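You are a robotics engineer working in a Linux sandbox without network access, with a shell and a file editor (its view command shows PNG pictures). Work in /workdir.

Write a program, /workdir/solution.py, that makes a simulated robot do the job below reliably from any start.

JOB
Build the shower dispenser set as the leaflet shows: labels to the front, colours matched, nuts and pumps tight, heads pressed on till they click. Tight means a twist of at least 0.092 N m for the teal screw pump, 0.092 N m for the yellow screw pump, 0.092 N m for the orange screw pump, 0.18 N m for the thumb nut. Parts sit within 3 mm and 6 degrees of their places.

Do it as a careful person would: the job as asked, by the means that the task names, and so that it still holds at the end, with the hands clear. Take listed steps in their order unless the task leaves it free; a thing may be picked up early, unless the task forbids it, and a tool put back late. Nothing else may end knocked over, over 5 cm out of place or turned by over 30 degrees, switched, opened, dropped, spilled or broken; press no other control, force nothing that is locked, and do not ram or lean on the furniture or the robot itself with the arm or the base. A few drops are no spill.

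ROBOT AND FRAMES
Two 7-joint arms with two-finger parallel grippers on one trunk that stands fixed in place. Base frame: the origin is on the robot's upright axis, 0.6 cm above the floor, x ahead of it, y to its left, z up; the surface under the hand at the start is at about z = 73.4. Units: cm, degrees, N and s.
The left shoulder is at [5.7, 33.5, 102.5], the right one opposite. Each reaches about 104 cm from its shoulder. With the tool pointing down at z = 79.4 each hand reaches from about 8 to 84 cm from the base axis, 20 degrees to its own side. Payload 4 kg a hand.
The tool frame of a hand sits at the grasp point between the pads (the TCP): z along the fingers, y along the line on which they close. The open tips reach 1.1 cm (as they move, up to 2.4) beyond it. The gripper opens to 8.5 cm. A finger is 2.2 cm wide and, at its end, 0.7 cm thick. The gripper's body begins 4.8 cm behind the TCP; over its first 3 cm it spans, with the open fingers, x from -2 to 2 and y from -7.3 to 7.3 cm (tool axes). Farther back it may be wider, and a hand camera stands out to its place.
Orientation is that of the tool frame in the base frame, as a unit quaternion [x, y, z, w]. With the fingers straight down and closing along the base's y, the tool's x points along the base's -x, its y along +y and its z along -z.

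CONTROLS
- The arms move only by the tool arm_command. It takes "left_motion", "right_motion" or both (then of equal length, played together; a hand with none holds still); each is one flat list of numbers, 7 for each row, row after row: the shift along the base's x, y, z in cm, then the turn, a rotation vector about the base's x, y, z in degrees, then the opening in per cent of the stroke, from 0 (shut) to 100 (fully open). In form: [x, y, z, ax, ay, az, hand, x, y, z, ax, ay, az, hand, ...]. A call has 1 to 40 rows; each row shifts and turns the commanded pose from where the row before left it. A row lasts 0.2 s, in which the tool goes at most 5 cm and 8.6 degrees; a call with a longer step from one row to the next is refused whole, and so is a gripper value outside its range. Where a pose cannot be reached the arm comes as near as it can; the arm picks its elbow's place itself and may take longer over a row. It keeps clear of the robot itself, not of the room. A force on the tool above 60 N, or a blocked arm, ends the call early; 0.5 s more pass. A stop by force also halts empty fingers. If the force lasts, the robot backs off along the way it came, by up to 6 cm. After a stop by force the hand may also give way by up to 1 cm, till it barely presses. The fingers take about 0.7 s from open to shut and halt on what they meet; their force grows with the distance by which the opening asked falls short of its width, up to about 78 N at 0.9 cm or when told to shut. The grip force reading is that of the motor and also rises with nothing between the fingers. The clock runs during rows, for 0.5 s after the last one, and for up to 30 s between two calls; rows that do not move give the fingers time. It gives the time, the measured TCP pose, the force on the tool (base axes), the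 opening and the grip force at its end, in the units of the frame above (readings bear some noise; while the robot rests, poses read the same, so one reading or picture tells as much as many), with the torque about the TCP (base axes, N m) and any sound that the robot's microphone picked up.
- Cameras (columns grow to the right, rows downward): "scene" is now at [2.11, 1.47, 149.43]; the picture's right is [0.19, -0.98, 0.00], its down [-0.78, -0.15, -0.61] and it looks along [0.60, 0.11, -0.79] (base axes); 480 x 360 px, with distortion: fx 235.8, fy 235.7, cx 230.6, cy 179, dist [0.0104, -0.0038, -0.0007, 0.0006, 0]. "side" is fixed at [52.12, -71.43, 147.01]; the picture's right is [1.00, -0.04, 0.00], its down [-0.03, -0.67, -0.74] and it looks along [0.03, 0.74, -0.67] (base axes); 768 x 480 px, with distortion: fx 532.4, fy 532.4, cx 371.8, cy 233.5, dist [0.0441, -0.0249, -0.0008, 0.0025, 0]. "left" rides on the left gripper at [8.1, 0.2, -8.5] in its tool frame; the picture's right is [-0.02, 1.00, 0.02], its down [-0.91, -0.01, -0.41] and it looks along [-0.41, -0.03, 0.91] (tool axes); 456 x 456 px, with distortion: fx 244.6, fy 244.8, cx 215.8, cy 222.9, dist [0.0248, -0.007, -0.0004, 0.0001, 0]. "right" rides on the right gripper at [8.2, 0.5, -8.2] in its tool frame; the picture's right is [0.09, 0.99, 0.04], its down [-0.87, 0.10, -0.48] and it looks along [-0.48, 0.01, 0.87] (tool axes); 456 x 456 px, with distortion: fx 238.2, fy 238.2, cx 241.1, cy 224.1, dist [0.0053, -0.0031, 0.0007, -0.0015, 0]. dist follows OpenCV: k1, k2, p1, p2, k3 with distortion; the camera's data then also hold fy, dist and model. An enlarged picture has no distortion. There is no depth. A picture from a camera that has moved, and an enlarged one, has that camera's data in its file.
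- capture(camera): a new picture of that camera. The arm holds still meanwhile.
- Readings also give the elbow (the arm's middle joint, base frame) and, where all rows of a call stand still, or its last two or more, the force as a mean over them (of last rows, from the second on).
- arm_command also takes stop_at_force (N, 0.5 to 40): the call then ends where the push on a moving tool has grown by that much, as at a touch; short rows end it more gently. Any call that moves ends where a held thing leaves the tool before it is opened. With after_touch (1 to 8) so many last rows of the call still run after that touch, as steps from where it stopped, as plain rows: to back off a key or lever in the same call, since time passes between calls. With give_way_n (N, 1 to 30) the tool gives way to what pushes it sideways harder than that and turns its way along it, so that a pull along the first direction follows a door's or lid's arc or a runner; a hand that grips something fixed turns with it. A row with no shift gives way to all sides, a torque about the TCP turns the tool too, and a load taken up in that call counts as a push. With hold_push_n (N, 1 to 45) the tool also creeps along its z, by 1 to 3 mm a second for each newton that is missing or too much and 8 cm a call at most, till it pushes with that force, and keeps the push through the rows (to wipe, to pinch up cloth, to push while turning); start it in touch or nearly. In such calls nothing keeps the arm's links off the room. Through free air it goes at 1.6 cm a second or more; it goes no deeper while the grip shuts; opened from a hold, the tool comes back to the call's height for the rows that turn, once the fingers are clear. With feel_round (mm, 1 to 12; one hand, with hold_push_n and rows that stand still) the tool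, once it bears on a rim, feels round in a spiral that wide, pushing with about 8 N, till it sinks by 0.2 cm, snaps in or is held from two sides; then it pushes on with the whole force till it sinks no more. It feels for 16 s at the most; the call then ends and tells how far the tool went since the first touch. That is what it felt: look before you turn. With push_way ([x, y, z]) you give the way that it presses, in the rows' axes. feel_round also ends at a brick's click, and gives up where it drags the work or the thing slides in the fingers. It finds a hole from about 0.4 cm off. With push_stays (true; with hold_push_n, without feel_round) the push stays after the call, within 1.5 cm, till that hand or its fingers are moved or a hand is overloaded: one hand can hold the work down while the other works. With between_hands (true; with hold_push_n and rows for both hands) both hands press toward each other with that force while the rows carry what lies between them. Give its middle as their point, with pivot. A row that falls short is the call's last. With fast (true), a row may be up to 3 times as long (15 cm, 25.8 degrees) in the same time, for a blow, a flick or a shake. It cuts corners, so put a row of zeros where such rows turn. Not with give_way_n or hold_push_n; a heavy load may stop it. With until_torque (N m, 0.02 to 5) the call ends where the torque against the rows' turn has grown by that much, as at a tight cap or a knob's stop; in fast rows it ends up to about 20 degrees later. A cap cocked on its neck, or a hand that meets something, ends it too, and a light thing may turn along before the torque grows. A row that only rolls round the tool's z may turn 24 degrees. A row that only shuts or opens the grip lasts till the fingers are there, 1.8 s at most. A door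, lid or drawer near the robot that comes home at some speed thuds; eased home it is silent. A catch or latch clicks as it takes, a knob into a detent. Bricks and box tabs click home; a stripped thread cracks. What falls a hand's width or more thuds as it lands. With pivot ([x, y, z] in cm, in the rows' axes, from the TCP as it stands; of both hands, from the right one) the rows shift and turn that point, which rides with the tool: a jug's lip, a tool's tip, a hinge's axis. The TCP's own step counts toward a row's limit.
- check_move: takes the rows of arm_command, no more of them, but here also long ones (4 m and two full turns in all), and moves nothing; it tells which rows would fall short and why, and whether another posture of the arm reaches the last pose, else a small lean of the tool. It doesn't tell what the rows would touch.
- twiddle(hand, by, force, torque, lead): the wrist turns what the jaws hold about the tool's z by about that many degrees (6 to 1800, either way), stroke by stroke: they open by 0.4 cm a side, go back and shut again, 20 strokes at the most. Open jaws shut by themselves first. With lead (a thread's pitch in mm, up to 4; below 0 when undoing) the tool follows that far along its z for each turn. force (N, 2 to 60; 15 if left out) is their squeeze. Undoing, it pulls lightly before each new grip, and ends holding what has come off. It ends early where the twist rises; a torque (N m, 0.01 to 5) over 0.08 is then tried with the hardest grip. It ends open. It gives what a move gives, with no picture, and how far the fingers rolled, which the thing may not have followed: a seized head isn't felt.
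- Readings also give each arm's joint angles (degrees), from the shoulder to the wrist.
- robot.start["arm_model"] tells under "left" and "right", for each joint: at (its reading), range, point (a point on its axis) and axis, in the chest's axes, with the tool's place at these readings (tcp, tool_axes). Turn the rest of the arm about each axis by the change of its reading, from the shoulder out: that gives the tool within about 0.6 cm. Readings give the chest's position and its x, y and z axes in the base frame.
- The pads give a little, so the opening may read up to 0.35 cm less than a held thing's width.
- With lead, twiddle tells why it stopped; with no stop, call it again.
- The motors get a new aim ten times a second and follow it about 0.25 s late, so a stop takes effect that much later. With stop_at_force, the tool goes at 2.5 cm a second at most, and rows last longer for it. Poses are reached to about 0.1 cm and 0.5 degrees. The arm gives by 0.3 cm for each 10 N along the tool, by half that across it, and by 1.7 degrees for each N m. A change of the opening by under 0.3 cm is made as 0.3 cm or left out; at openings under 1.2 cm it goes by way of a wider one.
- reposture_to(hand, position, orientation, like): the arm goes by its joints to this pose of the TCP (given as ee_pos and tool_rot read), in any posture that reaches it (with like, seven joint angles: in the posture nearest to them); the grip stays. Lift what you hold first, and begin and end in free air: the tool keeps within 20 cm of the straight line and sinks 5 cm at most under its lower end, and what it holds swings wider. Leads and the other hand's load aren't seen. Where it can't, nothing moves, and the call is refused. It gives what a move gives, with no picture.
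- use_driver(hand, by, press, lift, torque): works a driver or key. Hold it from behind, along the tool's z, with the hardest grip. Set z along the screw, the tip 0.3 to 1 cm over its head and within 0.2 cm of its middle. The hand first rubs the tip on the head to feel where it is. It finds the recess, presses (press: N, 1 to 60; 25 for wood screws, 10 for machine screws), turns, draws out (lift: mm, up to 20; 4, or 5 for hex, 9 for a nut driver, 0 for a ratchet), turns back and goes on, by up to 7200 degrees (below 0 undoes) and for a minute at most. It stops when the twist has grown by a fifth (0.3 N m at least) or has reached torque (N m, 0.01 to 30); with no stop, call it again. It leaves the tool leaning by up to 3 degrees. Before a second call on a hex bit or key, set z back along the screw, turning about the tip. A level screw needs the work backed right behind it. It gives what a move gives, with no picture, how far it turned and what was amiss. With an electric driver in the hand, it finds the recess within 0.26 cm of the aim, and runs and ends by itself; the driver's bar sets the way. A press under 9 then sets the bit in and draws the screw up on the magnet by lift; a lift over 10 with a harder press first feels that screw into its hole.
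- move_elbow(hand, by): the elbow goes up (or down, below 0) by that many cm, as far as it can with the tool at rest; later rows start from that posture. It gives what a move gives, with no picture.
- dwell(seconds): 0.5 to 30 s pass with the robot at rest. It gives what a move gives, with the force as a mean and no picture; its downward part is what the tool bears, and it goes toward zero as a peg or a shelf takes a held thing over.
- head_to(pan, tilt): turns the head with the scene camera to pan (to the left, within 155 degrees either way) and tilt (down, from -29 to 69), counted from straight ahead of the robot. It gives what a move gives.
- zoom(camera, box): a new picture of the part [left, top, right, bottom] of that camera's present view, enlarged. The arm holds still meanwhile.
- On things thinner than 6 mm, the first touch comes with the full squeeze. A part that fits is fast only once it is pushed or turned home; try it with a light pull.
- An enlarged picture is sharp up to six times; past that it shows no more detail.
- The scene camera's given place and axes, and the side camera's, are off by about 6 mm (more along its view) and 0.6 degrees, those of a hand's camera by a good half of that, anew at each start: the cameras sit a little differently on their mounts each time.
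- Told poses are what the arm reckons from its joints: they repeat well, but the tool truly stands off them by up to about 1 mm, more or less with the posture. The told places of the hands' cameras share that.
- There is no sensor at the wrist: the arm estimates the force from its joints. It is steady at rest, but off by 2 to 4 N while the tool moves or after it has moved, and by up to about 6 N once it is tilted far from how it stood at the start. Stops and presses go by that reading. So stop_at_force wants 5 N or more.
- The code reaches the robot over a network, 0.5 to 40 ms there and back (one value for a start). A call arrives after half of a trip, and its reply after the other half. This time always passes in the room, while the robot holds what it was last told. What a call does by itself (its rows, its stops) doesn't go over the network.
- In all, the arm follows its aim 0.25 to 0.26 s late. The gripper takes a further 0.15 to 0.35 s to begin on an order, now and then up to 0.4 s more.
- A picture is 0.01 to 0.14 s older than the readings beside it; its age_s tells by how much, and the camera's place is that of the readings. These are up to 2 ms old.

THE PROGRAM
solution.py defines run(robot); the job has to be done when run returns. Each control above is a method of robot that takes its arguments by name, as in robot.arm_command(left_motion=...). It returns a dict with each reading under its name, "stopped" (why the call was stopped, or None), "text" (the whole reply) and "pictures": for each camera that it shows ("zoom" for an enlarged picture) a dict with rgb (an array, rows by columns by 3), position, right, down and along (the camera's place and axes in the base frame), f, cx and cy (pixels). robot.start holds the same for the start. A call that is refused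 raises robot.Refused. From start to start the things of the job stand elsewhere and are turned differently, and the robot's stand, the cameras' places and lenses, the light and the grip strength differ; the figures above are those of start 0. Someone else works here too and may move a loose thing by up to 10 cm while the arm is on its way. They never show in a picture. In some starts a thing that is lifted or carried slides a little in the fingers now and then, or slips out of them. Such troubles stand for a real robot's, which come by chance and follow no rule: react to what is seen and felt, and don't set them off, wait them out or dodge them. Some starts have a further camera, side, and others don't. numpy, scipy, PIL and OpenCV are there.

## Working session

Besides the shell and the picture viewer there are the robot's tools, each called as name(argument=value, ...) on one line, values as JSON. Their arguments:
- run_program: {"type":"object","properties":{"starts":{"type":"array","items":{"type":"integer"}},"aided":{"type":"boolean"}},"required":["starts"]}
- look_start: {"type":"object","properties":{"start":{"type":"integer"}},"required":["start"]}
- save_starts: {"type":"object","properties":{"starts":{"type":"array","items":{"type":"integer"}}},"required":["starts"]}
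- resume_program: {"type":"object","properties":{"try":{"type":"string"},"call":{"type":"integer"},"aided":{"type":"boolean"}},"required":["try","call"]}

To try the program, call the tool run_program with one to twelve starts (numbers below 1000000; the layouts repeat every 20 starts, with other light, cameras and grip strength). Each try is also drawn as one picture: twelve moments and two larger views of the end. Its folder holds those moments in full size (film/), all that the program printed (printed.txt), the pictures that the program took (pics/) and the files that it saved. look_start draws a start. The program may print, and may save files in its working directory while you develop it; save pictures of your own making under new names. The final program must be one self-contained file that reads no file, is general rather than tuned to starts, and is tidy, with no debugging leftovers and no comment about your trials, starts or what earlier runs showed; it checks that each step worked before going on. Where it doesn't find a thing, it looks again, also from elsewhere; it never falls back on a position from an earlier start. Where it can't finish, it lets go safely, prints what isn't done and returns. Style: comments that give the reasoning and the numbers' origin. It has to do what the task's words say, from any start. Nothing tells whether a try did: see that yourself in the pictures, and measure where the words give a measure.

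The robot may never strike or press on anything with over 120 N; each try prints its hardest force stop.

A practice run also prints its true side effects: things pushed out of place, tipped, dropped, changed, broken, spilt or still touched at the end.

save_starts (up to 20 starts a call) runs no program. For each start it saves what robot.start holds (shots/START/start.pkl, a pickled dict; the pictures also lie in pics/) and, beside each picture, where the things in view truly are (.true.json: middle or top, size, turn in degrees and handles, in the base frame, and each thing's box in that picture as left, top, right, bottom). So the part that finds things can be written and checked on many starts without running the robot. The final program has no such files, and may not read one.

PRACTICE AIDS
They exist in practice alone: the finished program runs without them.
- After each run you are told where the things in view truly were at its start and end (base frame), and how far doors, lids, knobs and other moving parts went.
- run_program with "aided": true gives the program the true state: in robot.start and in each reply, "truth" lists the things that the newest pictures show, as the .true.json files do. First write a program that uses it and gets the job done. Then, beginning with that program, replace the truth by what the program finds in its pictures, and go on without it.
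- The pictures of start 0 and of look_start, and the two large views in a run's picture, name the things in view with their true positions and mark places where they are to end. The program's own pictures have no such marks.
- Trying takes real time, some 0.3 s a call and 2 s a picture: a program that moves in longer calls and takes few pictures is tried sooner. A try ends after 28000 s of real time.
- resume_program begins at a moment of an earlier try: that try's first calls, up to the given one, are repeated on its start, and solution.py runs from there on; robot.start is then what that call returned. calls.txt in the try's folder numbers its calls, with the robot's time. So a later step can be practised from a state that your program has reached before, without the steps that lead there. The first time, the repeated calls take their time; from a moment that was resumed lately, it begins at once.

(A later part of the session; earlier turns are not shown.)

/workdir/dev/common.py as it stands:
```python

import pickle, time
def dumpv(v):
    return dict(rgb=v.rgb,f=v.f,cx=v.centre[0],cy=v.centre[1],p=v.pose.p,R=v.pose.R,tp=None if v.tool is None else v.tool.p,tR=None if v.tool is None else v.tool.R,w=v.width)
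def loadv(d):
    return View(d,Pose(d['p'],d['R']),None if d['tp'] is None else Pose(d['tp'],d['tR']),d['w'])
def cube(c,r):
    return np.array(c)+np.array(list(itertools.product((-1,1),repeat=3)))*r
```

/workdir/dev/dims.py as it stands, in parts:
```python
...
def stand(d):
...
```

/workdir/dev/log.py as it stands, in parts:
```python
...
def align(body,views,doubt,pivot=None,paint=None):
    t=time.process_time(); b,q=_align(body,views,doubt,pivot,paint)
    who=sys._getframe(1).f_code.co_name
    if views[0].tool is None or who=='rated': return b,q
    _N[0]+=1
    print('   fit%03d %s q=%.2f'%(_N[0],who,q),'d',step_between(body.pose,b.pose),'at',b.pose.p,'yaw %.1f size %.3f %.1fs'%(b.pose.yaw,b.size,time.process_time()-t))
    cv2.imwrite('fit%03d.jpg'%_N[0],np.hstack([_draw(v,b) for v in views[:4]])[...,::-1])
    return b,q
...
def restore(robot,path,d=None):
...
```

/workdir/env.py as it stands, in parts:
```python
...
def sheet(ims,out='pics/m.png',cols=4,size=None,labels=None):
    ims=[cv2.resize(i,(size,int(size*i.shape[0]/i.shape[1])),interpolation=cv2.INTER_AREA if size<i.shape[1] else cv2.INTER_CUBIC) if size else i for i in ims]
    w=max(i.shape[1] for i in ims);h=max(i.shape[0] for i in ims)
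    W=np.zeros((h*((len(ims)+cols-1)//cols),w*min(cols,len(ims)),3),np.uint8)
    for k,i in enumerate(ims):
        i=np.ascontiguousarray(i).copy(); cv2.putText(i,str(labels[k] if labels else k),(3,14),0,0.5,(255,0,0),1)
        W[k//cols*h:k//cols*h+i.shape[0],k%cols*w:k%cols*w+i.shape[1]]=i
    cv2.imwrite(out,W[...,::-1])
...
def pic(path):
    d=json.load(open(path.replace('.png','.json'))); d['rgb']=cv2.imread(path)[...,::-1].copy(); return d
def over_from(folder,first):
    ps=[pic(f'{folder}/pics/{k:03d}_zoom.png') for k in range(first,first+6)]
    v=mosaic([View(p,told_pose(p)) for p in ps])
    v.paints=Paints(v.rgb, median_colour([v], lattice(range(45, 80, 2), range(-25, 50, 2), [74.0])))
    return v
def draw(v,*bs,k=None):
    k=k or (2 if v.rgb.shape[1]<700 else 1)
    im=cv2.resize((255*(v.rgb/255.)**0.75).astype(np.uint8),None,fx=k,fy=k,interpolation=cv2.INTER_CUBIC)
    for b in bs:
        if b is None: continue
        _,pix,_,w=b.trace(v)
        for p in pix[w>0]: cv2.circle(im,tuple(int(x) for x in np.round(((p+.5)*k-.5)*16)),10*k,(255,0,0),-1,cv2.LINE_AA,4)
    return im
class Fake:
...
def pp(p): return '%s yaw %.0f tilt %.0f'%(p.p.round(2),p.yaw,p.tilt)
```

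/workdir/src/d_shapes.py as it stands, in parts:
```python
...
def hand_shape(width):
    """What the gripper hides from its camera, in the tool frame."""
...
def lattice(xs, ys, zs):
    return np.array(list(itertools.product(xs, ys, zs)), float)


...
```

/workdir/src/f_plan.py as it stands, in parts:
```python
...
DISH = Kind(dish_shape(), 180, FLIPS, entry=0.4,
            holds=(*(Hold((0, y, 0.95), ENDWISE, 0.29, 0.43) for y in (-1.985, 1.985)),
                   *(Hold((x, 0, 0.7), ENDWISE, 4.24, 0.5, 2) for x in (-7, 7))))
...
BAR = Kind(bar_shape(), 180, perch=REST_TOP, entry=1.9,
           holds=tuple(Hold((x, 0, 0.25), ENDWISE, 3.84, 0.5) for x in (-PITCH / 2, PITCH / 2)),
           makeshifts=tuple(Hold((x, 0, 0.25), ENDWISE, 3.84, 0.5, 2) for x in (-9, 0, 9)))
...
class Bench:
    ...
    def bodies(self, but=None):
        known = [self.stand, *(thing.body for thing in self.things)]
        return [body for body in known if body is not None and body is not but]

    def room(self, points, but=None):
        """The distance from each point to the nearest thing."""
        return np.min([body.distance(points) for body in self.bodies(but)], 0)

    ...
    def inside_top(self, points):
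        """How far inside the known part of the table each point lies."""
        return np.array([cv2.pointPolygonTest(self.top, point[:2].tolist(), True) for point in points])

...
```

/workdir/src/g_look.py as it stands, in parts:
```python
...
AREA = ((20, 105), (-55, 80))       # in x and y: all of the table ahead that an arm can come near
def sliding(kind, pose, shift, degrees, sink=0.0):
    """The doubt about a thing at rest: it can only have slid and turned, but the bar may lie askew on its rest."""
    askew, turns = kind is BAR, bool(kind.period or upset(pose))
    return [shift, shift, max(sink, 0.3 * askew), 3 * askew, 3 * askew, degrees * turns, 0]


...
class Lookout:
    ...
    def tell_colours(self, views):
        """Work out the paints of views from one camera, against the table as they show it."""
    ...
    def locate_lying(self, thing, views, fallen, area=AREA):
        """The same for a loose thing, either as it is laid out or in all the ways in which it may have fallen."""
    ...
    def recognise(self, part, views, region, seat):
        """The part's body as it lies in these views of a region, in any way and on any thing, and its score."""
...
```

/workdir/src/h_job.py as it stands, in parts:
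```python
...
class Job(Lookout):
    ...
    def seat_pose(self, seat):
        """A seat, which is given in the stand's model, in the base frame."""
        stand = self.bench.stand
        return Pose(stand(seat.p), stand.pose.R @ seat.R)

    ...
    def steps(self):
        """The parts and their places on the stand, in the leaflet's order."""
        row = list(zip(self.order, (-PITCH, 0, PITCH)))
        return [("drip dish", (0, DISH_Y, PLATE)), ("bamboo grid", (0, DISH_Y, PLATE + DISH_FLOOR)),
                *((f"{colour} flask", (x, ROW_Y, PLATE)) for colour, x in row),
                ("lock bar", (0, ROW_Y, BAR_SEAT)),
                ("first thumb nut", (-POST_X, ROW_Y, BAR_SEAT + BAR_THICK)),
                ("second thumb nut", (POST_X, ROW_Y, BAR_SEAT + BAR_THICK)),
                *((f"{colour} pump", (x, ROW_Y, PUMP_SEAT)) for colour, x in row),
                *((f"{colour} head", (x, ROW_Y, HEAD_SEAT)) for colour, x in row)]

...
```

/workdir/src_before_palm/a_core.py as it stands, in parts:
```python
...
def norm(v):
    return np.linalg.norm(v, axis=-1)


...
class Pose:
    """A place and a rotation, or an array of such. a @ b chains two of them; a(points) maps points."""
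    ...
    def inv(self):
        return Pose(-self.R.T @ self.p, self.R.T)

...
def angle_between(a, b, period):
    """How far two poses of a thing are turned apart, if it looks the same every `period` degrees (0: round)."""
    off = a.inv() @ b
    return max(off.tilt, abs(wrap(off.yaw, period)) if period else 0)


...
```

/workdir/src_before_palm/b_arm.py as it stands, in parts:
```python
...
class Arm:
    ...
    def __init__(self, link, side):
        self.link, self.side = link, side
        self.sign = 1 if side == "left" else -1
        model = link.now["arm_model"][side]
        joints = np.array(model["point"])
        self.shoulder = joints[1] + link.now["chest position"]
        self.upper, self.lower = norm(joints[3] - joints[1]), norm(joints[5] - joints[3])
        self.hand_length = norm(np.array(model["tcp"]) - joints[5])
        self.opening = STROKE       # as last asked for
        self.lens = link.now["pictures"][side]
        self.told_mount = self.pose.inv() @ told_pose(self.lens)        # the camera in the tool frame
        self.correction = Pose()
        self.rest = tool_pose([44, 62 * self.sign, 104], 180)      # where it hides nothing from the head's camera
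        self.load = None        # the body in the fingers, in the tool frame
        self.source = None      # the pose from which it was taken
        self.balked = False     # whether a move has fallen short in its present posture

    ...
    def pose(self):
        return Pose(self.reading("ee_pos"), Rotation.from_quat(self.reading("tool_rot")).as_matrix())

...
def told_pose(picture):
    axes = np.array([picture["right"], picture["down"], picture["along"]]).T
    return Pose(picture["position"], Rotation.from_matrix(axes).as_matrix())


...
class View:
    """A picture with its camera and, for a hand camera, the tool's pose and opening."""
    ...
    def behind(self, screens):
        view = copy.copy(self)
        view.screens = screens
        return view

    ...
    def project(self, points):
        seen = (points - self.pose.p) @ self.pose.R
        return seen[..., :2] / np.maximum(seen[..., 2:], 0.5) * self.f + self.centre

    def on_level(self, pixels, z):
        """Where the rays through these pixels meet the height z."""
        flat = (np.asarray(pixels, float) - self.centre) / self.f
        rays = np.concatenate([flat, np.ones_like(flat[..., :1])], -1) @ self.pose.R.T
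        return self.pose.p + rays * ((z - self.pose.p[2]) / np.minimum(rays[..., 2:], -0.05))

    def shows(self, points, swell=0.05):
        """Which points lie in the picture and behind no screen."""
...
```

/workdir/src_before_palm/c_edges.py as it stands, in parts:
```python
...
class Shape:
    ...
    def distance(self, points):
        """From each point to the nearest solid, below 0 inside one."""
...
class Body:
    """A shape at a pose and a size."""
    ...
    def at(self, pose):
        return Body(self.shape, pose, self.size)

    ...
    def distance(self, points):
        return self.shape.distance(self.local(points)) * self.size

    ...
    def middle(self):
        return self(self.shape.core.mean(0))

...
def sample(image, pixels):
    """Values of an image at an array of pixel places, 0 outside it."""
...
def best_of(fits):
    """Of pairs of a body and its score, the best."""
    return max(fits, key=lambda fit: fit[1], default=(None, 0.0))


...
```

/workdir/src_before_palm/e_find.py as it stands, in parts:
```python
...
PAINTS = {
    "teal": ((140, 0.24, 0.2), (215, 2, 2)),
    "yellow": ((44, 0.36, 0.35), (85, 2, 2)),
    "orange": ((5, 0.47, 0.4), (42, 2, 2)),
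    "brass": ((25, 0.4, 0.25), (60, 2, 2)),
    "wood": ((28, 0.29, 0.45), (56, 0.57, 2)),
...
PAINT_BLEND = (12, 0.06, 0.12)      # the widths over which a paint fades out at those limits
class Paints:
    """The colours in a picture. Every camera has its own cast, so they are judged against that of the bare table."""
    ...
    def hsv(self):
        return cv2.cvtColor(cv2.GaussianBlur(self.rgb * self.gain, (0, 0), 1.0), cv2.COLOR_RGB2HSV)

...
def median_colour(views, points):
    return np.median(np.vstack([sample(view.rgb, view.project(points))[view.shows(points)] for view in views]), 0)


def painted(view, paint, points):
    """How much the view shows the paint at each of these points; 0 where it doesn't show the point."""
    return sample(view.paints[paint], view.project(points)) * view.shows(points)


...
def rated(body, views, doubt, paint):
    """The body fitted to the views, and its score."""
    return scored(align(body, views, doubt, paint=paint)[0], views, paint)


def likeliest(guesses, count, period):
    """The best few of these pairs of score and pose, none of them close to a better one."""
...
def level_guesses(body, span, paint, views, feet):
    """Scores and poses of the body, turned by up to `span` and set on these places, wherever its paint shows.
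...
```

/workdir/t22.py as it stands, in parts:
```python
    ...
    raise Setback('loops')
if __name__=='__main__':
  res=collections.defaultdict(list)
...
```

```bash
cd /workdir && cat > t44.py <<'EOF'
from env import *
d='runs/048_start228'
calls=[l.split() for l in open(d+'/calls.txt')]
z=[int(c[0]) for c in calls if c[-1]=='zoom']
fs=sorted(glob.glob(d+'/pics/*zoom.png')); print(len(z),len(fs),fs[:3])
sel=[f for c,f in zip(z,fs) if 193<c<236 or 250<c<314]
print([(c,f[-12:-9]) for c,f in zip(z,fs) if 193<c<236 or 250<c<314])
sheet([pic(f)['rgb'] for f in sel],cols=9,size=220,labels=[f[-12:-9] for f in sel])
EOF
python t44.py; grep -nE "screw|SETBACK|fell short|UNWIND|short" runs/049_start228/log.txt | cut -c1-420
```

```text
218 218 ['runs/048_start228/pics/002_zoom.png', 'runs/048_start228/pics/003_zoom.png', 'runs/048_start228/pics/005_zoom.png']
[(194, '146'), (196, '115'), (198, '116'), (200, '119'), (202, '124'), (204, '127'), (206, '129'), (208, '138'), (210, '139'), (212, '140'), (214, '150'), (216, '151'), (218, '153'), (220, '154'), (222, '158'), (225, '162'), (227, '164'), (229, '174'), (231, '175'), (233, '176'), (235, '185'), (251, '215'), (253, '216'), (255, '218'), (257, '219'), (259, '222'), (261, '224'), (264, '226'), (266, '229'), (268, '231'), (270, '233'), (272, '236'), (274, '238'), (277, '240'), (281, '243'), (283, '245'), (285, '247'), (287, '250'), (289, '252'), (292, '254'), (293, '258'), (294, '260'), (295, '262'), (296, '265'), (297, '267'), (299, '269'), (301, '273'), (303, '274'), (305, '275'), (307, '276'), (309, '277'), (311, '278'), (313, '280')]
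3:UNWIND left [-10.8  51.2 -70.5  80.1  47.7  81.4 101.1] [-34.9  22.9   4.3  65.8  -1.7  91.4  38.8]
25:SETBACK   File "solution.py", line 2127, in pick     self.take_hold(part, grasp)     ~~~~~~~~~~~~~~^^^^^^^^^^^^^   File "solution.py", line 2108, in take_hold     self.look(arm, part, 0.5, 3)     ~~~~~~~~~^^^^^^^^^^^^^^^^^^^   File "solution.py", line 2080, in look     raise Setback("it is no longer where it was") 
28:UNWIND left [ -7.1  38.7 -67.3  95.6  37.8  71.6  91.6] [-29.7  23.   13.4  64.3  -5.4  93.3  42. ]
132:screw right 260 lean 0 proud 0.67 brace 22/30,30
150:screw left 260 lean 0 proud 0.71 brace 22/30,0
151:   #438 t=773 arm_command {} r [38.3, 6.22, 95.61] F [0.4, -1.0, -0.4] M [0.03, 0.1, 0.06] w 8.48 0.1 right hand out of reach, approached as far as the arm can: row 27 (row 27: the arm would meet the other arm; short by 1.5 cm and 4.0 degrees)
152:SETBACK   File "solution.py", line 2322, in screw     self.cruise(helper, clear)     ~~~~~~~~~~~^^^^^^^^^^^^^^^   File "solution.py", line 1726, in cruise     arm.move(*self.bench.route(arm, pose), step=ROW_CM if arm.load is None else 2.0)     ~~~~~~~~^^^^^^^^^^^^^^^^^^^^^^^^^^^^^^^^^^^^^^^^^^^^^^^^^^^^^^^^^^^^^^^^^^^^^^^^   File "solution.py", line 353, in move     raise Setback(f"the {self.side} arm fell short 
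154:second thumb nut: the right arm fell short of its aim
155:UNWIND right [103.5  28.3  58.5 108.3 -13.2  33.  140.6] [-28.6  22.8  14.8  64.6  -5.5  93.1  42.1]
159:screw left 260 lean 0 proud 0.64 brace 22/30,0
161:   #471 t=838 arm_command {} r [38.35, 4.03, 95.88] F [0.4, -0.4, 0.0] M [-0.04, 0.17, 0.01] w 8.48 0.1 right hand out of reach, approached as far as the arm can: row 15 (row 15: the arm would meet the other arm; short by 1.9 cm and 1.0 degrees)
162:SETBACK   File "solution.py", line 2322, in screw     self.cruise(helper, clear)     ~~~~~~~~~~~^^^^^^^^^^^^^^^   File "solution.py", line 1726, in cruise     arm.move(*self.bench.route(arm, pose), step=ROW_CM if arm.load is None else 2.0)     ~~~~~~~~^^^^^^^^^^^^^^^^^^^^^^^^^^^^^^^^^^^^^^^^^^^^^^^^^^^^^^^^^^^^^^^^^^^^^^^^   File "solution.py", line 353, in move     raise Setback(f"the {self.side} arm fell short 
164:second thumb nut: the right arm fell short of its aim
165:UNWIND right [ 56.2  18.4  -5.5 109.1  35.3  38.  -72.3] [-29.3  22.7  13.5  64.7  -5.   92.9  41.5]
169:screw left 240 lean 0 proud 0.69 brace 22/33,30
188:screw right 260 lean 0 proud 0.70 brace 18/47,45
204:screw left 240 lean 0 proud 0.71 brace 12/45,0
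222:screw left 260 lean 0 proud 0.77 brace 18/21,15
223:   #849 t=1499 arm_command {} r [39.0, 5.45, 95.76] F [-0.1, 0.1, -0.2] M [-0.02, 0.06, 0.03] w 8.51 0.0 right hand out of reach, approached as far as the arm can: row 24 (row 24: the arm would meet the other arm; short by 1.9 cm and 5.0 degrees)
224:SETBACK   File "solution.py", line 2322, in screw     self.cruise(helper, clear)     ~~~~~~~~~~~^^^^^^^^^^^^^^^   File "solution.py", line 1726, in cruise     arm.move(*self.bench.route(arm, pose), step=ROW_CM if arm.load is None else 2.0)     ~~~~~~~~^^^^^^^^^^^^^^^^^^^^^^^^^^^^^^^^^^^^^^^^^^^^^^^^^^^^^^^^^^^^^^^^^^^^^^^^   File "solution.py", line 353, in move     raise Setback(f"the {self.side} arm fell short 
226:orange pump: the right arm fell short of its aim
227:UNWIND left [ 52.5  49.3  66.5  81.4 -45.5  78.2 -94.9] [-28.3  23.2  15.8  64.1  -6.3  93.7  42.4]
228:UNWIND right [  7.7  32.3 -60.9 102.6  43.3  46.8  87.5] [-29.9  23.1  13.2  64.   -5.3  93.6  41.8]
232:screw left 260 lean 0 proud 0.77 brace 18/45,0
297:DONE ['bamboo grid: it is no longer where it was', 'second thumb nut: the right arm fell short of its aim', 'second thumb nut: the right arm fell short of its aim', 'orange pump: the right arm fell short of its aim'] 1786s
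```

View /workdir/pics/m.png

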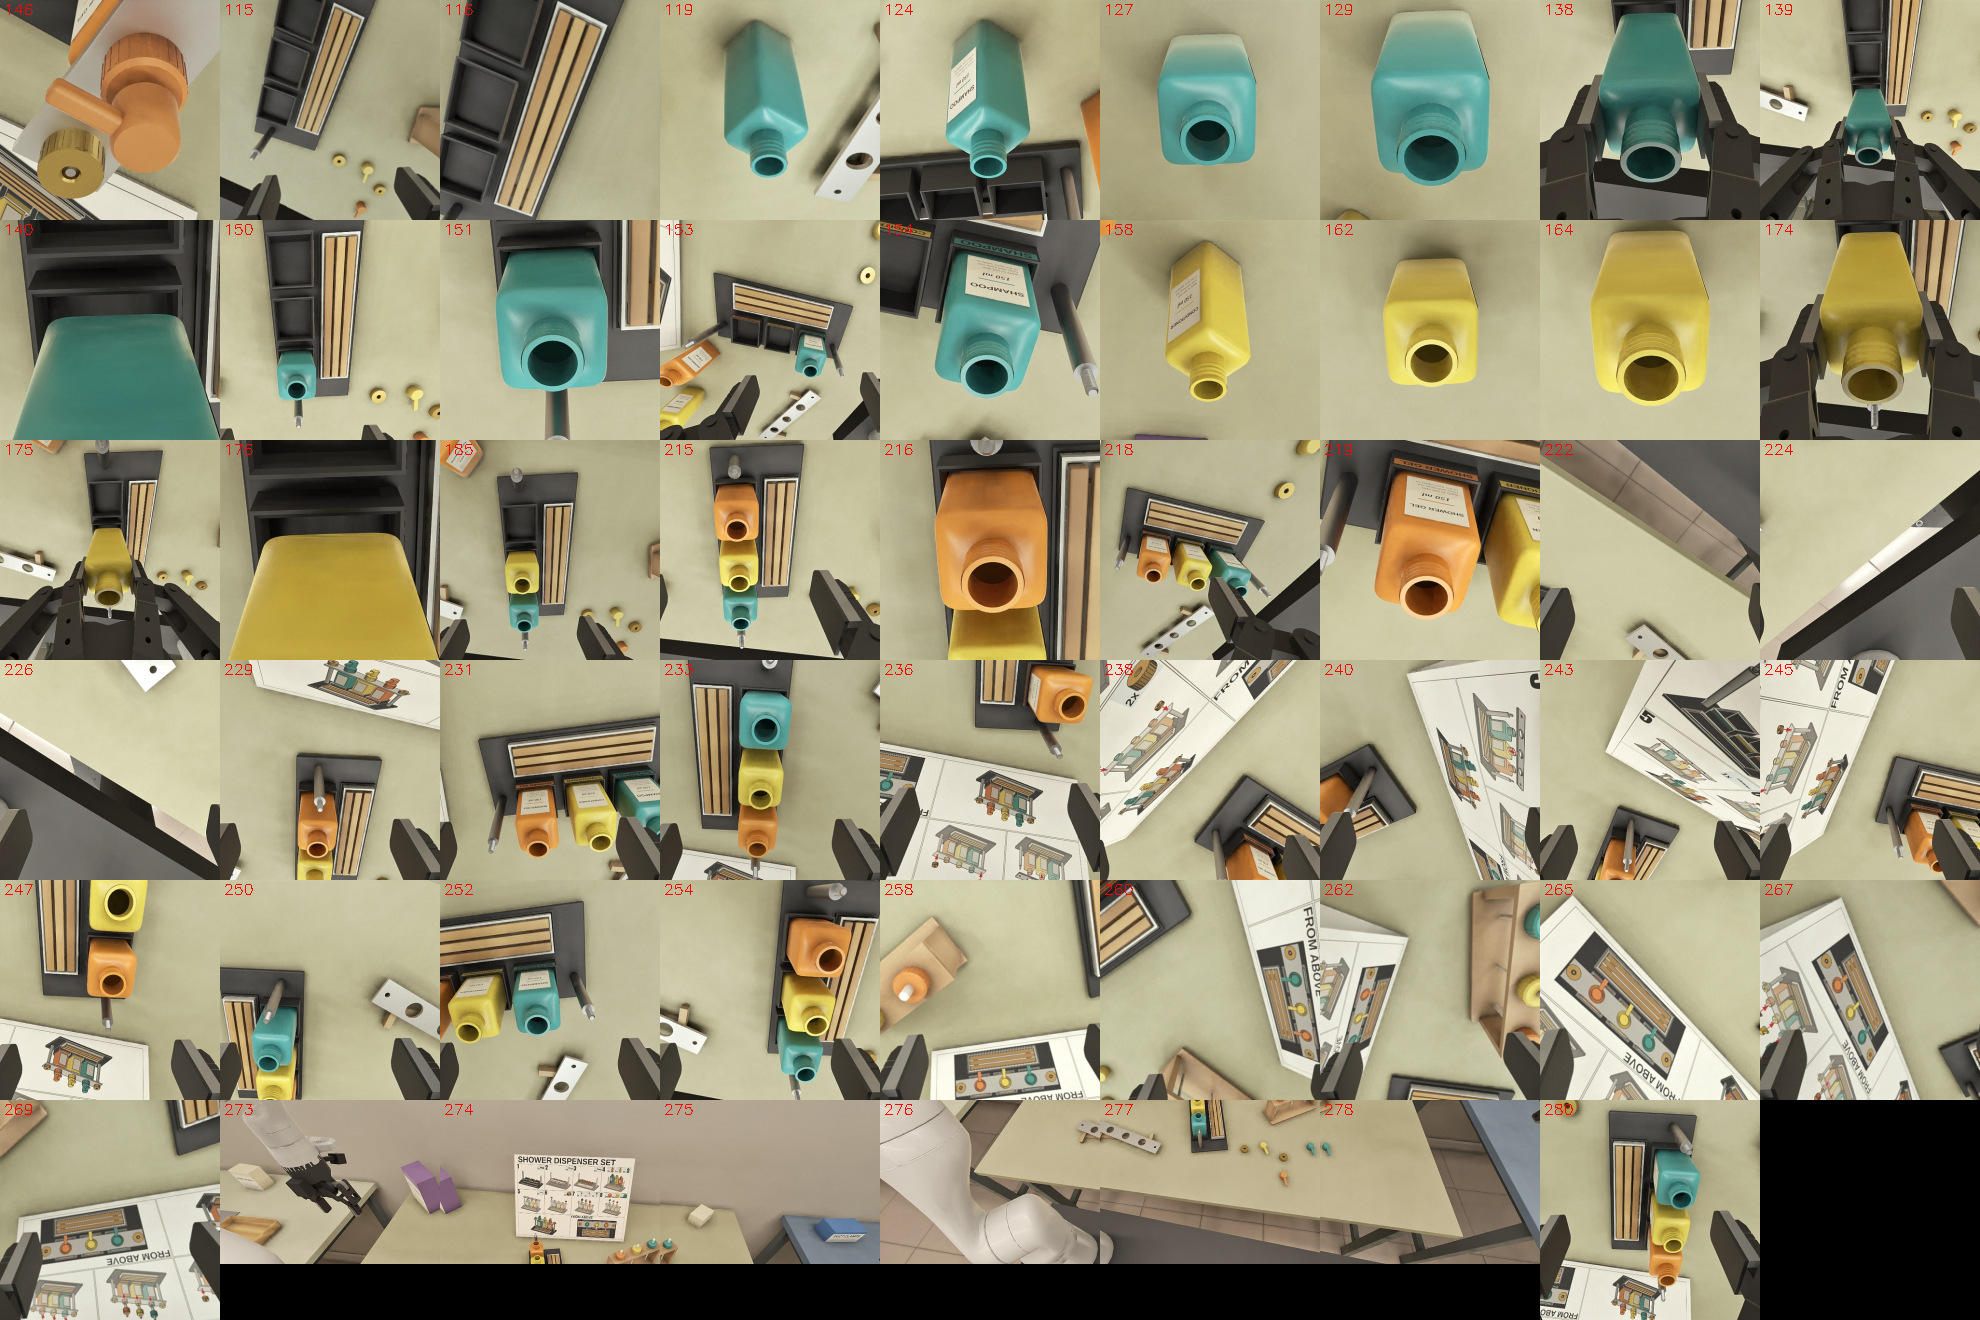

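```bash
cd /workdir && cat > t45.py <<'EOF'
from env import *
def overs(d):
    fs=sorted(glob.glob(d+'/pics/*zoom.json'),key=lambda f:int(f.split('/')[-1].split('_')[0]))
    n=[int(f.split('/')[-1].split('_')[0]) for f in fs if json.load(open(f))['position'][2]>140]
    return n[::6]
if __name__=='__main__':
  ims=[]
  for d in ('runs/048_start228','runs/049_start228'):
    for first in overs(d)[:3 if '048' in d else 1]:
        job=restore(Fake(),'/workdir/runs/049_start228/state_%s.pkl'%('ready' if first<50 else 'orange_flask')); b=job.bench
        view=over_from(d,first)
        seen,_=align(b.stand,[view],[2.5,2.5,1.5,0,0,2,0]); view.pose=b.stand.pose@seen.pose.inv()@view.pose
        bar=job.things['lock bar']; true=bar.body; bar.body=None
        if first<50: job.things['rest'].body=None
        views=[view.behind(b.bodies())]
        body=Body(BAR.shape,Pose(),b.stand.size)
        g=sorted(level_guesses(body,180,'grey',views,functools.partial(b.feet,AREA,b.stand.size*BAR.perch)),key=lambda g:-g[0])
        top=likeliest(g,60,180); sc={id(p):s for s,p in g}
        print(d,first,'true rated %.2f'%rated(true,views,sliding(BAR,true.pose,1.3,12),'grey')[1],'paint %.2f'%painted(view,'grey',true(BAR.shape.core)).mean(),sample(view.paints.hsv(),view.project(true(BAR.shape.core))).mean(0))
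        print('  rank',[(k,round(float(sc[id(p)]),2)) for k,p in enumerate(top) if norm(p.p-true.pose.p)<3],'top',[round(float(sc[id(p)]),2) for p in top[:16]])
        fits=job.locate_lying(bar,views,False); print('  ',[(pp(x.pose),round(float(s),2)) for x,s in sorted(fits,key=lambda f:-f[1])[:2]])
        if len(ims)<2: ims+=[draw(view,*[body.at(p) for p in top[:15]]),np.uint8(255*view.paints['grey'])[...,None].repeat(3,2)]
  sheet(ims,cols=1)
EOF
python t45.py
```

```text
runs/048_start228 12 true rated 0.78 paint 1.00 [310.795   0.025   0.788]
  rank [(19, 0.42)] top [0.6, 0.59, 0.59, 0.57, 0.56, 0.54, 0.49, 0.49, 0.46, 0.46, 0.45, 0.45, 0.45, 0.45, 0.44, 0.44]
   [('[24.05 21.   76.39] yaw 93 tilt 6', 0.26), ('[24.36 14.88 76.4 ] yaw 93 tilt 6', 0.26)]
runs/048_start228 273 true rated 0.77 paint 1.00 [26.655  0.053  0.785]
  rank [(0, 0.59)] top [0.59, 0.54, 0.53, 0.52, 0.5, 0.45, 0.45, 0.45, 0.43, 0.43, 0.42, 0.41, 0.4, 0.4, 0.4, 0.4]
   [('[38.43 37.13 76.16] yaw 78 tilt 1', 0.78), ('[39.57 42.85 76.26] yaw 77 tilt 3', 0.42)]
runs/048_start228 332 true rated 0.77 paint 1.00 [79.754  0.046  0.781]
  rank [(0, 0.55)] top [0.55, 0.52, 0.51, 0.5, 0.48, 0.46, 0.46, 0.45, 0.45, 0.43, 0.43, 0.43, 0.42, 0.42, 0.42, 0.42]
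   [('[38.43 37.13 76.16] yaw 78 tilt 1', 0.78), ('[69.42 15.57 76.46] yaw 97 tilt 3', 0.29)]
runs/049_start228 12 true rated 0.77 paint 1.00 [236.022   0.032   0.788]
  rank [(14, 0.45)] top [0.61, 0.58, 0.58, 0.58, 0.57, 0.57, 0.54, 0.49, 0.49, 0.47, 0.46, 0.46, 0.46, 0.45, 0.45, 0.45]
   [('[38.4  37.14 76.21] yaw 78 tilt 0', 0.77), ('[24.06 21.26 76.45] yaw 93 tilt 6', 0.26)]
```

View /workdir/pics/m.png

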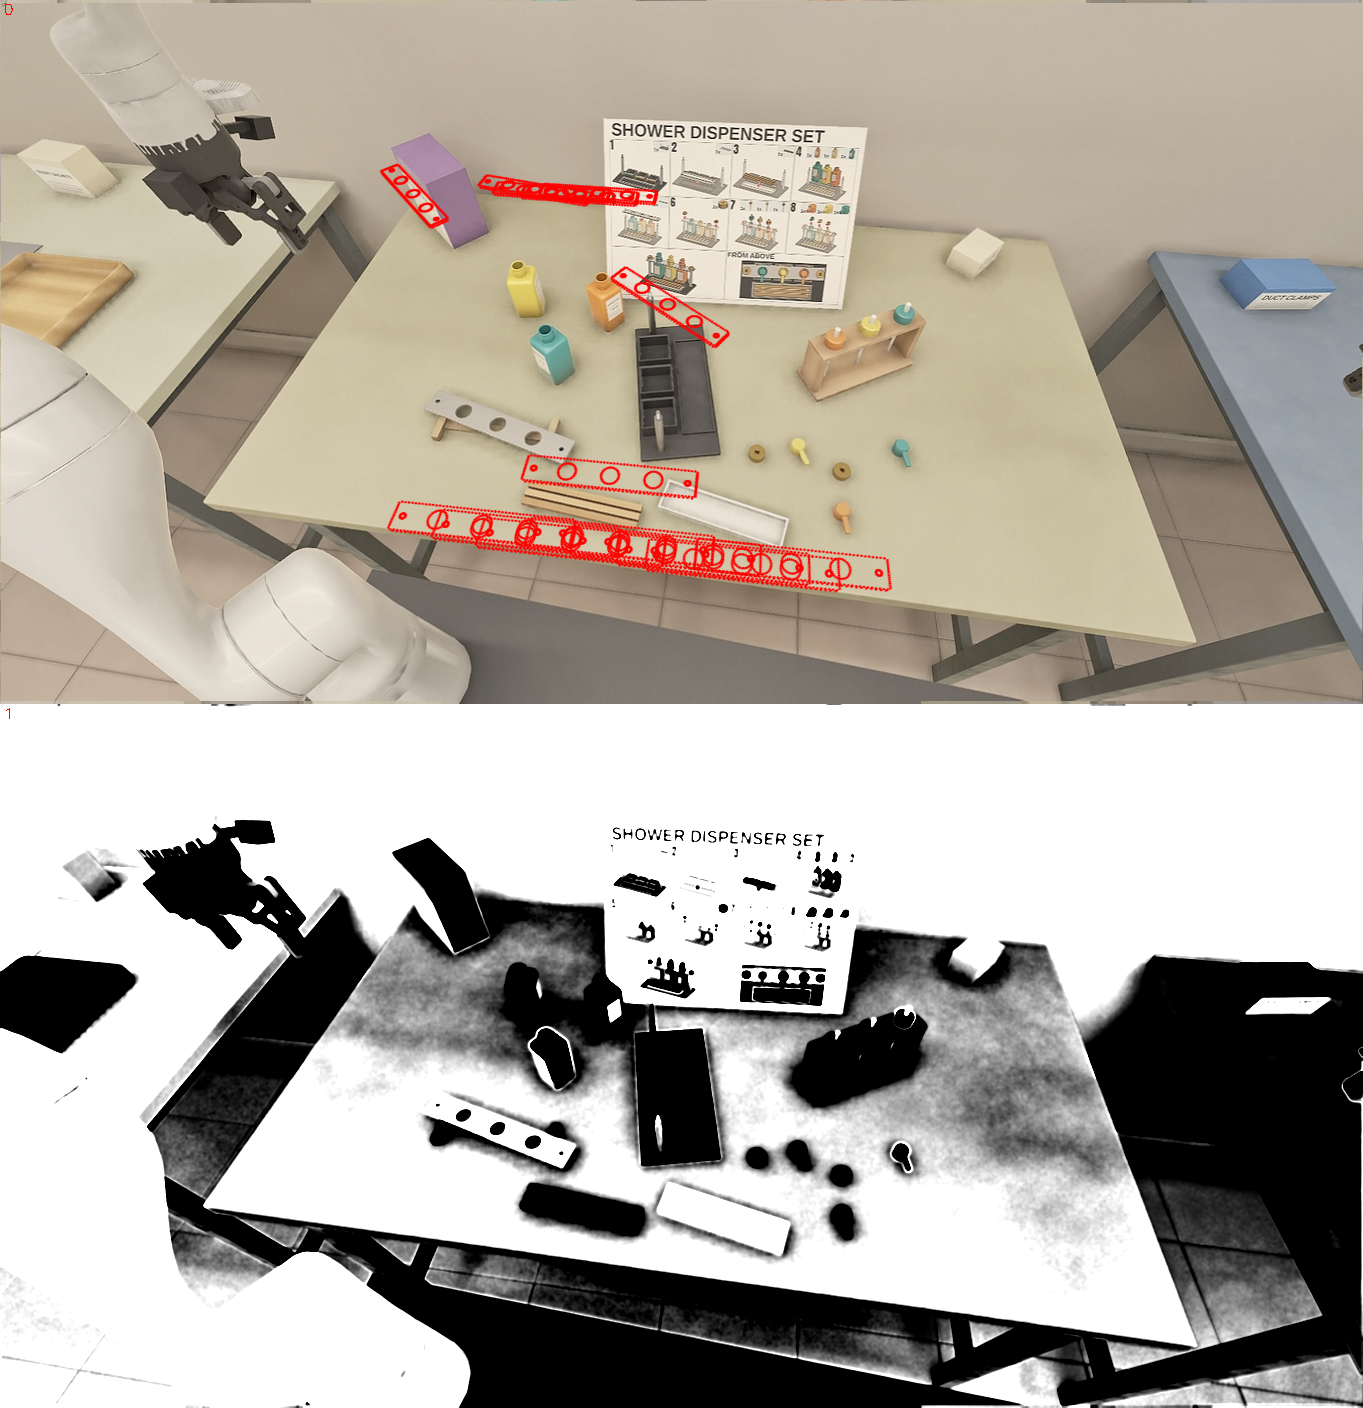

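```bash
cd /workdir && cat > t44.py <<'EOF'
from env import *
d='runs/048_start228'
num=lambda f:int(f.split('/')[-1].split('_')[0])
fs=sorted(glob.glob(d+'/pics/*zoom.png'),key=num)
sel=[f for f in fs if 284<num(f)<362]
sheet([pic(f)['rgb'] for f in sel],cols=9,size=180,labels=[num(f) for f in sel])
EOF
python t44.py; cat > t46.py <<'EOF'
from env import *
rows=[]
for f in sorted(glob.glob('runs/*/state_ready.pkl')):
    d=os.path.dirname(f); o=sorted(glob.glob(d+'/over0*.pkl'))
    if not o: continue
    try: job=restore(Fake(),f)
    except Exception as e: continue
    b=job.bench; v=loadv(pickle.load(open(o[0],'rb')))
    v.paints=Paints(v.rgb, median_colour([v], lattice(range(45, 80, 2), range(-25, 50, 2), [74.0]))); hsv=v.paints.hsv()
    def at(p): return sample(hsv,v.project(p))
    bar,dish=job.things['lock bar'].body,job.things['drip dish'].body
    if bar is None or dish is None: continue
    spots=lattice(range(28,75),range(-35,50),[b.table]); spots=spots[(b.inside_top(spots)>0)&(b.room(spots)>2)]; spots=spots[v.behind(b.bodies()).shows(spots,1)]
    B,D,T=at(bar(BAR.shape.core)),at(dish(DISH.shape.core)),at(spots)
    rows.append([*np.percentile(B[:,1],[50,85]),*np.percentile(D[:,1],[50,85]),*np.percentile(T[:,1],[3,20,50]),np.median(at(bar(BAR.shape.halo))[:,1]),np.median(at(dish(DISH.shape.halo))[:,1])])
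rows=np.array(rows); print(len(rows),'bar50 bar85 dish50 dish85 tab3 tab20 tab50 barhalo dishhalo')
for p in (0,5,25,50,75,95,100): print(p,np.percentile(rows,p,axis=0))
EOF
python t46.py
```

```text
56 bar50 bar85 dish50 dish85 tab3 tab20 tab50 barhalo dishhalo
0 [0.018 0.02  0.017 0.025 0.088 0.139 0.149 0.12  0.133]
5 [0.036 0.042 0.028 0.032 0.134 0.147 0.154 0.148 0.145]
25 [0.061 0.07  0.049 0.055 0.161 0.169 0.176 0.179 0.168]
50 [0.075 0.084 0.068 0.076 0.167 0.173 0.182 0.186 0.174]
75 [0.104 0.109 0.088 0.09  0.174 0.18  0.187 0.191 0.181]
95 [0.128 0.137 0.105 0.113 0.179 0.185 0.193 0.199 0.189]
100 [0.134 0.165 0.119 0.124 0.181 0.189 0.197 0.202 0.191]
```

View /workdir/pics/m.png

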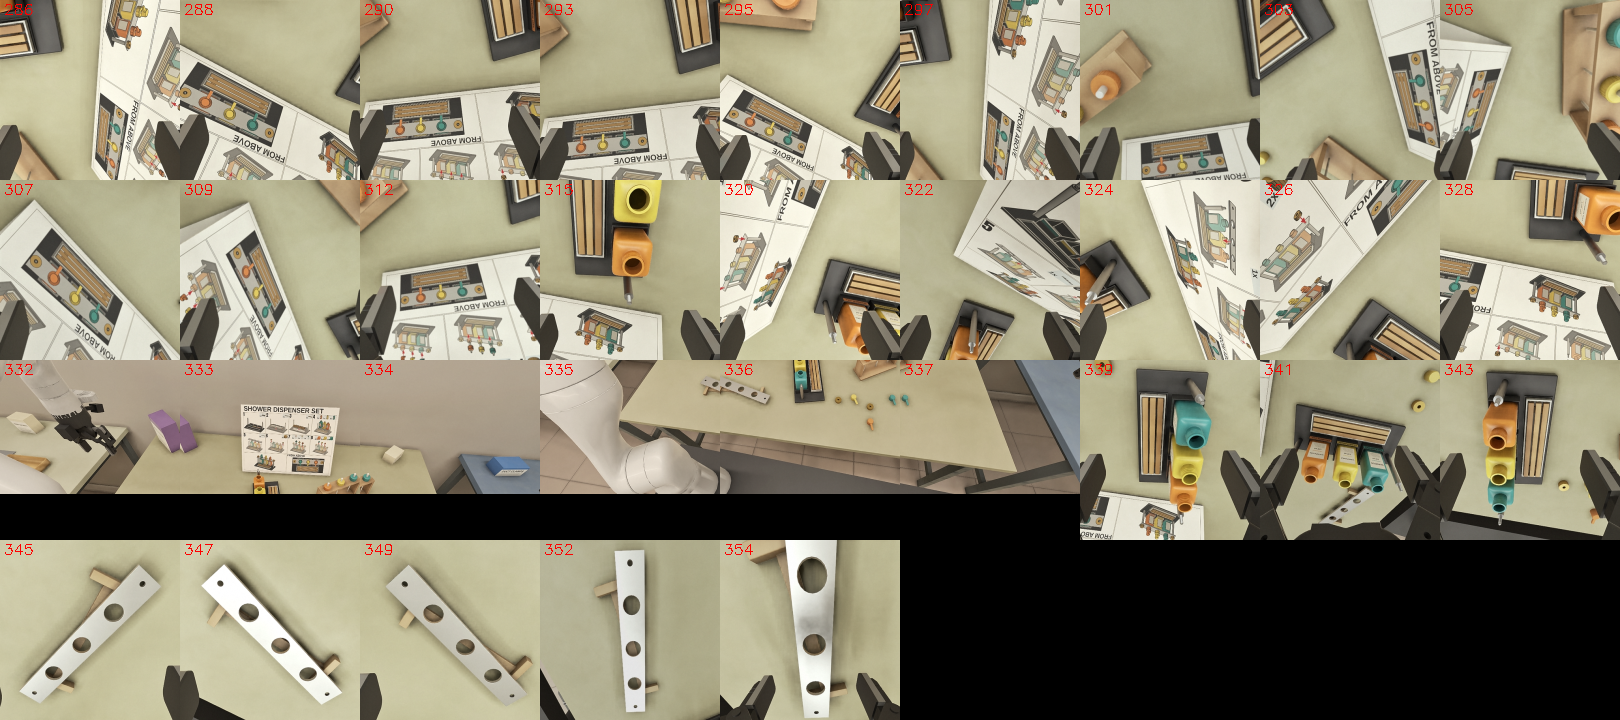

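```bash
cd /workdir && cat > t47.py <<'EOF'
from env import *
from t45 import overs
def cases():
    for f in sorted(glob.glob('runs/*/state_ready.pkl')):
        d=os.path.dirname(f); o=sorted(glob.glob(d+'/over0*.pkl'))
        if not o: continue
        try: job=restore(Fake(),f)
        except Exception as e: continue
        yield d,job,loadv(pickle.load(open(o[0],'rb')))
    job=restore(Fake(),'/workdir/runs/049_start228/state_ready.pkl'); b=job.bench; view=over_from('runs/048_start228',12)
    seen,_=align(b.stand,[view],[2.5,2.5,1.5,0,0,2,0]); view.pose=b.stand.pose@seen.pose.inv()@view.pose
    yield '048_228',job,view
if __name__=='__main__':
  V={'now':(0.17,0.15,0.06),'low':(0.145,0.135,0.06),'wide':(0.145,0.135,0.11)}
  R={k:[] for k in V}
  for n,(d,job,v) in enumerate(cases()):
    if n%2!=int(sys.argv[1]): continue
    b=job.bench; b.things.remove(job.things['rest'])
    for key,(g,w,bl) in V.items():
        PAINTS['grey']=((-99,-1,0.5),(999,g,2)); PAINTS['white']=((-99,-1,0.68),(999,w,2)); PAINT_BLEND=(12,bl,0.12)
        import env; env.PAINT_BLEND=PAINT_BLEND
        v.paints=Paints(v.rgb, median_colour([v], lattice(range(45, 80, 2), range(-25, 50, 2), [74.0]))); row=[]
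        for name in ('lock bar','drip dish'):
            t=job.things[name]; true=t.body; t.body=None; views=[v.behind(b.bodies())]
            gs=list(level_guesses(Body(t.kind.shape,Pose(),b.stand.size),180,t.paint,views,functools.partial(b.feet,AREA,b.stand.size*t.kind.perch)))
            top=likeliest(gs,40,180); sc={id(p):s for s,p in gs}
            hit=[(k,sc[id(p)]) for k,p in enumerate(top) if norm(p.p-true.pose.p)<1.8 and angle_between(p,true.pose,180)<13] or [(99,0)]
            row+=[*hit[0],painted(v,t.paint,true(t.kind.shape.core)).mean()]; t.body=true
        R[key].append(row)
  pickle.dump(R,open('/tmp/R%s.pkl'%sys.argv[1],'wb'))
EOF
time (OMP_NUM_THREADS=1 python t47.py 0 & OMP_NUM_THREADS=1 python t47.py 1; wait); python - <<'EOF'
import pickle,numpy as np
np.set_printoptions(precision=2,suppress=True,linewidth=170)
a,b=(pickle.load(open('/tmp/R%d.pkl'%k,'rb')) for k in (0,1))
for k in a:
    r=np.array(a[k]+b[k]); print(k,len(r))
    for o,n in ((0,'bar'),(3,'dish')): print('  ',n,'worst ranks',np.sort(r[:,o])[-6:],'scores',np.sort(r[:,o+1])[:5],'paint',np.sort(r[:,o+2])[:5])
EOF
```

```text
now 57
   bar worst ranks [ 9. 11. 14. 20. 99. 99.] scores [0.   0.   0.4  0.44 0.45] paint [0.85 0.92 0.92 0.93 0.94]
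   dish worst ranks [0. 0. 0. 1. 3. 5.] scores [0.59 0.62 0.64 0.66 0.66] paint [0.75 0.77 0.79 0.79 0.8 ]
low 57
   bar worst ranks [ 0.  1.  2.  3. 99. 99.] scores [0.   0.   0.55 0.57 0.59] paint [0.66 0.68 0.69 0.77 0.81]
   dish worst ranks [0. 0. 0. 0. 0. 0.] scores [0.7  0.72 0.74 0.74 0.76] paint [0.75 0.77 0.77 0.79 0.79]
wide 57
   bar worst ranks [ 1.  1.  2.  3. 99. 99.] scores [0.   0.   0.49 0.5  0.5 ] paint [0.59 0.59 0.6  0.64 0.66]
   dish worst ranks [0. 0. 0. 0. 0. 0.] scores [0.67 0.68 0.69 0.7  0.71] paint [0.65 0.65 0.69 0.69 0.71]
real	2m1.899s
user	3m49.205s
sys	0m0.705s
```

```bash
cd /workdir && cat t40.py; cat > t48.py <<'EOF'
from env import *
from t47 import cases
PAINTS['grey']=((-99,-1,0.5),(999,0.15,2))
for n,(d,job,v) in enumerate(cases()):
    if n%2!=int(sys.argv[1]): continue
    b=job.bench; b.things.remove(job.things['rest'])
    v.paints=Paints(v.rgb, median_colour([v], lattice(range(45, 80, 2), range(-25, 50, 2), [74.0])))
    t=job.things['lock bar']; true=t.body; t.body=None; views=[v.behind(b.bodies())]
    gs=list(level_guesses(Body(t.kind.shape,Pose(),b.stand.size),180,t.paint,views,functools.partial(b.feet,AREA,b.stand.size*t.kind.perch)))
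    top=likeliest(gs,40,180); sc={id(p):s for s,p in gs}
    hit=[(k,sc[id(p)]) for k,p in enumerate(top) if norm(p.p-true.pose.p)<1.8 and angle_between(p,true.pose,180)<13] or [(99,0)]
    s=rated(true,views,sliding(BAR,true.pose,1.3,12),'grey')[1]
    if hit[0][0]>1 or s<0.56:
        body,score=best_of(job.locate_lying(t,views,False))
        print(d,hit[0],'true',pp(true.pose),'%.2f'%s,'found',pp(body.pose),'%.2f'%score,[(k,norm(p.p-true.pose.p).round(1)) for k,p in enumerate(top) if norm(p.p-true.pose.p)<5],flush=True)
EOF
(OMP_NUM_THREADS=1 python t48.py 0 & OMP_NUM_THREADS=1 python t48.py 1; wait)
```

```text
from env import *
from multiprocessing import Pool
def one(a):
    run,n,true=a
    job,part,views,region,seat=load_insp(run,n)
    b,q=job.recognise(part,views,region,seat); s='%s %d true %d: %.2f tilt %.0f |'%(run,n,true,q,b.pose.tilt)
    for _ in range(0):
        r=b.at(b.pose.turned(180*b.pose.R[:,1],b.corners.mean(0)))
        b,q=rated(r,views,[.2,.2,.2,2,2,2,0],part.paint); s+=' tilt %.0f %.2f'%(b.pose.tilt,q)
    import resource; return s+" %d MB"%(resource.getrusage(resource.RUSAGE_SELF).ru_maxrss>>10)
with Pool(2) as p:
    for r in p.imap(one,[('034_start161',12,0),('034_start161',23,2),('034_start161',32,0),('034_start161',41,0),('034_start161',3,2),('033_start165',9,0),('033_start165',14,0),('033_start172',9,0),('033_start161',14,2),('033_start161',19,2),('033_start161',34,2),('017_start1',81,0),('017_start1',43,0),("024_start110",154,9),("024_start110",122,9),("024_start110",87,9),("033_start172",56,1),("033_start172",65,2)]): print(r,flush=True)
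runs/024_start110 (99, 0) true [98.84 34.36 74.65] yaw 88 tilt 14 0.32 found [45.7  25.1  74.89] yaw 123 tilt 2 0.68 [(9, np.float64(1.6)), (11, np.float64(2.5))]
runs/024_start113 (99, 0) true [ 88.66 -44.48  76.11] yaw 79 tilt 14 0.26 found [47.01 39.86 76.06] yaw 108 tilt 3 0.50 [(4, np.float64(2.2)), (29, np.float64(4.4)), (33, np.float64(4.4)), (34, np.float64(2.9))]
runs/029_start124 (0, np.float64(0.634226096601251)) true [46.39 44.54 75.72] yaw 104 tilt 3 0.56 found [46.39 44.54 75.72] yaw 104 tilt 3 0.55 [(0, np.float64(0.6))]
runs/029_start133 (1, np.float64(0.6104176676652191)) true [47.04 39.77 76.01] yaw 108 tilt 3 0.50 found [47.04 39.77 76.01] yaw 108 tilt 3 0.49 [(1, np.float64(0.7)), (28, np.float64(2.4))]
runs/044_start211 (3, np.float64(0.5405827795301572)) true [36.83 30.42 75.16] yaw 86 tilt 2 0.68 found [36.83 30.42 75.16] yaw 86 tilt 2 0.68 [(3, np.float64(0.8)), (20, np.float64(4.3)), (22, np.float64(4.5)), (26, np.float64(4.4)), (29, np.float64(3.7))]
runs/044_start215 (0, np.float64(0.759787793469297)) true [42.37 55.39 74.42] yaw 105 tilt 3 0.55 found [42.37 55.39 74.42] yaw 105 tilt 3 0.54 [(0, np.float64(0.2))]
runs/044_start217 (0, np.float64(0.6995862232369391)) true [50.81 43.18 76.18] yaw 105 tilt 4 0.55 found [50.81 43.18 76.18] yaw 105 tilt 4 0.55 [(0, np.float64(0.4)), (39, np.float64(3.4))]
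```

```bash
cd /workdir && cat runs/048_start228/pics/286_zoom.json | head -c 600; echo; cat > t49.py <<'EOF'
from env import *
from multiprocessing import Pool
d='runs/048_start228'
def load(ns):
    job=restore(Fake(),'/workdir/runs/049_start228/state_orange_flask.pkl'); b=job.bench; part=job.things['lock bar']; part.body=None
    views=[]
    for n in ns:
        p=pic(f'{d}/pics/{n:03d}_zoom.png'); told=told_pose(p)
        arm=max(job.arms,key=lambda a:(told@a.told_mount.inv()).tilt)
        v=View(p,told@arm.correction,told@arm.told_mount.inv(),8.5); v.screens=[*b.bodies(),Body(hand_shape(8.5),v.tool)]; views.append(v)
    job.tell_colours(views)
    c=np.mean([v.on_level([[228,228]],b.table)[0] for v in views],0)
    return job,part,views,c+lattice((-13,13),(-13,13),[0]),job.seat_pose(Pose(dict(job.steps())['lock bar']))
def one(ns):
    job,part,views,region,seat=load(ns); t=time.process_time()
    body,q=job.recognise(part,views,region,seat)
    if body is None: return '%s none'%(ns,),[draw(v) for v in views]
    return '%s %.2f %s leaflet gap %.1f %.0fs'%(ns,q,pp(body.pose),job.things['leaflet'].body.distance(body.middle[None])[0],time.process_time()-t),[draw(v,body) for v in views]
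if __name__=='__main__':
  ims=[]
  with Pool(2) as p:
    for s,im in p.imap(one,[(236,238,240),(243,245,247),(258,260,262),(265,267,269),(286,288,290),(324,326,328),(345,347,349)]): print(s,flush=True); ims+=im
  sheet(ims,cols=6,size=280)
EOF
OMP_NUM_THREADS=1 python t49.py
```

```text
{"position": [66.05, 18.94, 103.19], "right": [0.9892, 0.1462, 0.0001], "down": [0.1282, -0.868, 0.4797], "along": [0.0702, -0.4745, -0.8775], "f": 483.7, "cx": 222.5, "cy": 239.8, "age_s": 0.124}
(236, 238, 240) 0.33 [71.86 17.32 82.8 ] yaw -84 tilt 129 leaflet gap 1.2 21s
(243, 245, 247) 0.25 [71.84 18.3  86.09] yaw 69 tilt 110 leaflet gap 2.8 22s
(258, 260, 262) 0.39 [71.02 -0.83 76.78] yaw 96 tilt 97 leaflet gap 1.5 21s
(265, 267, 269) 0.11 [72.26 -0.61 81.91] yaw -79 tilt 156 leaflet gap 2.3 21s
(286, 288, 290) none
(324, 326, 328) 0.32 [70.27 15.38 77.55] yaw 96 tilt 83 leaflet gap 1.0 25s
(345, 347, 349) 0.25 [38.21 37.35 76.32] yaw -102 tilt 178 leaflet gap 30.8 26s
```

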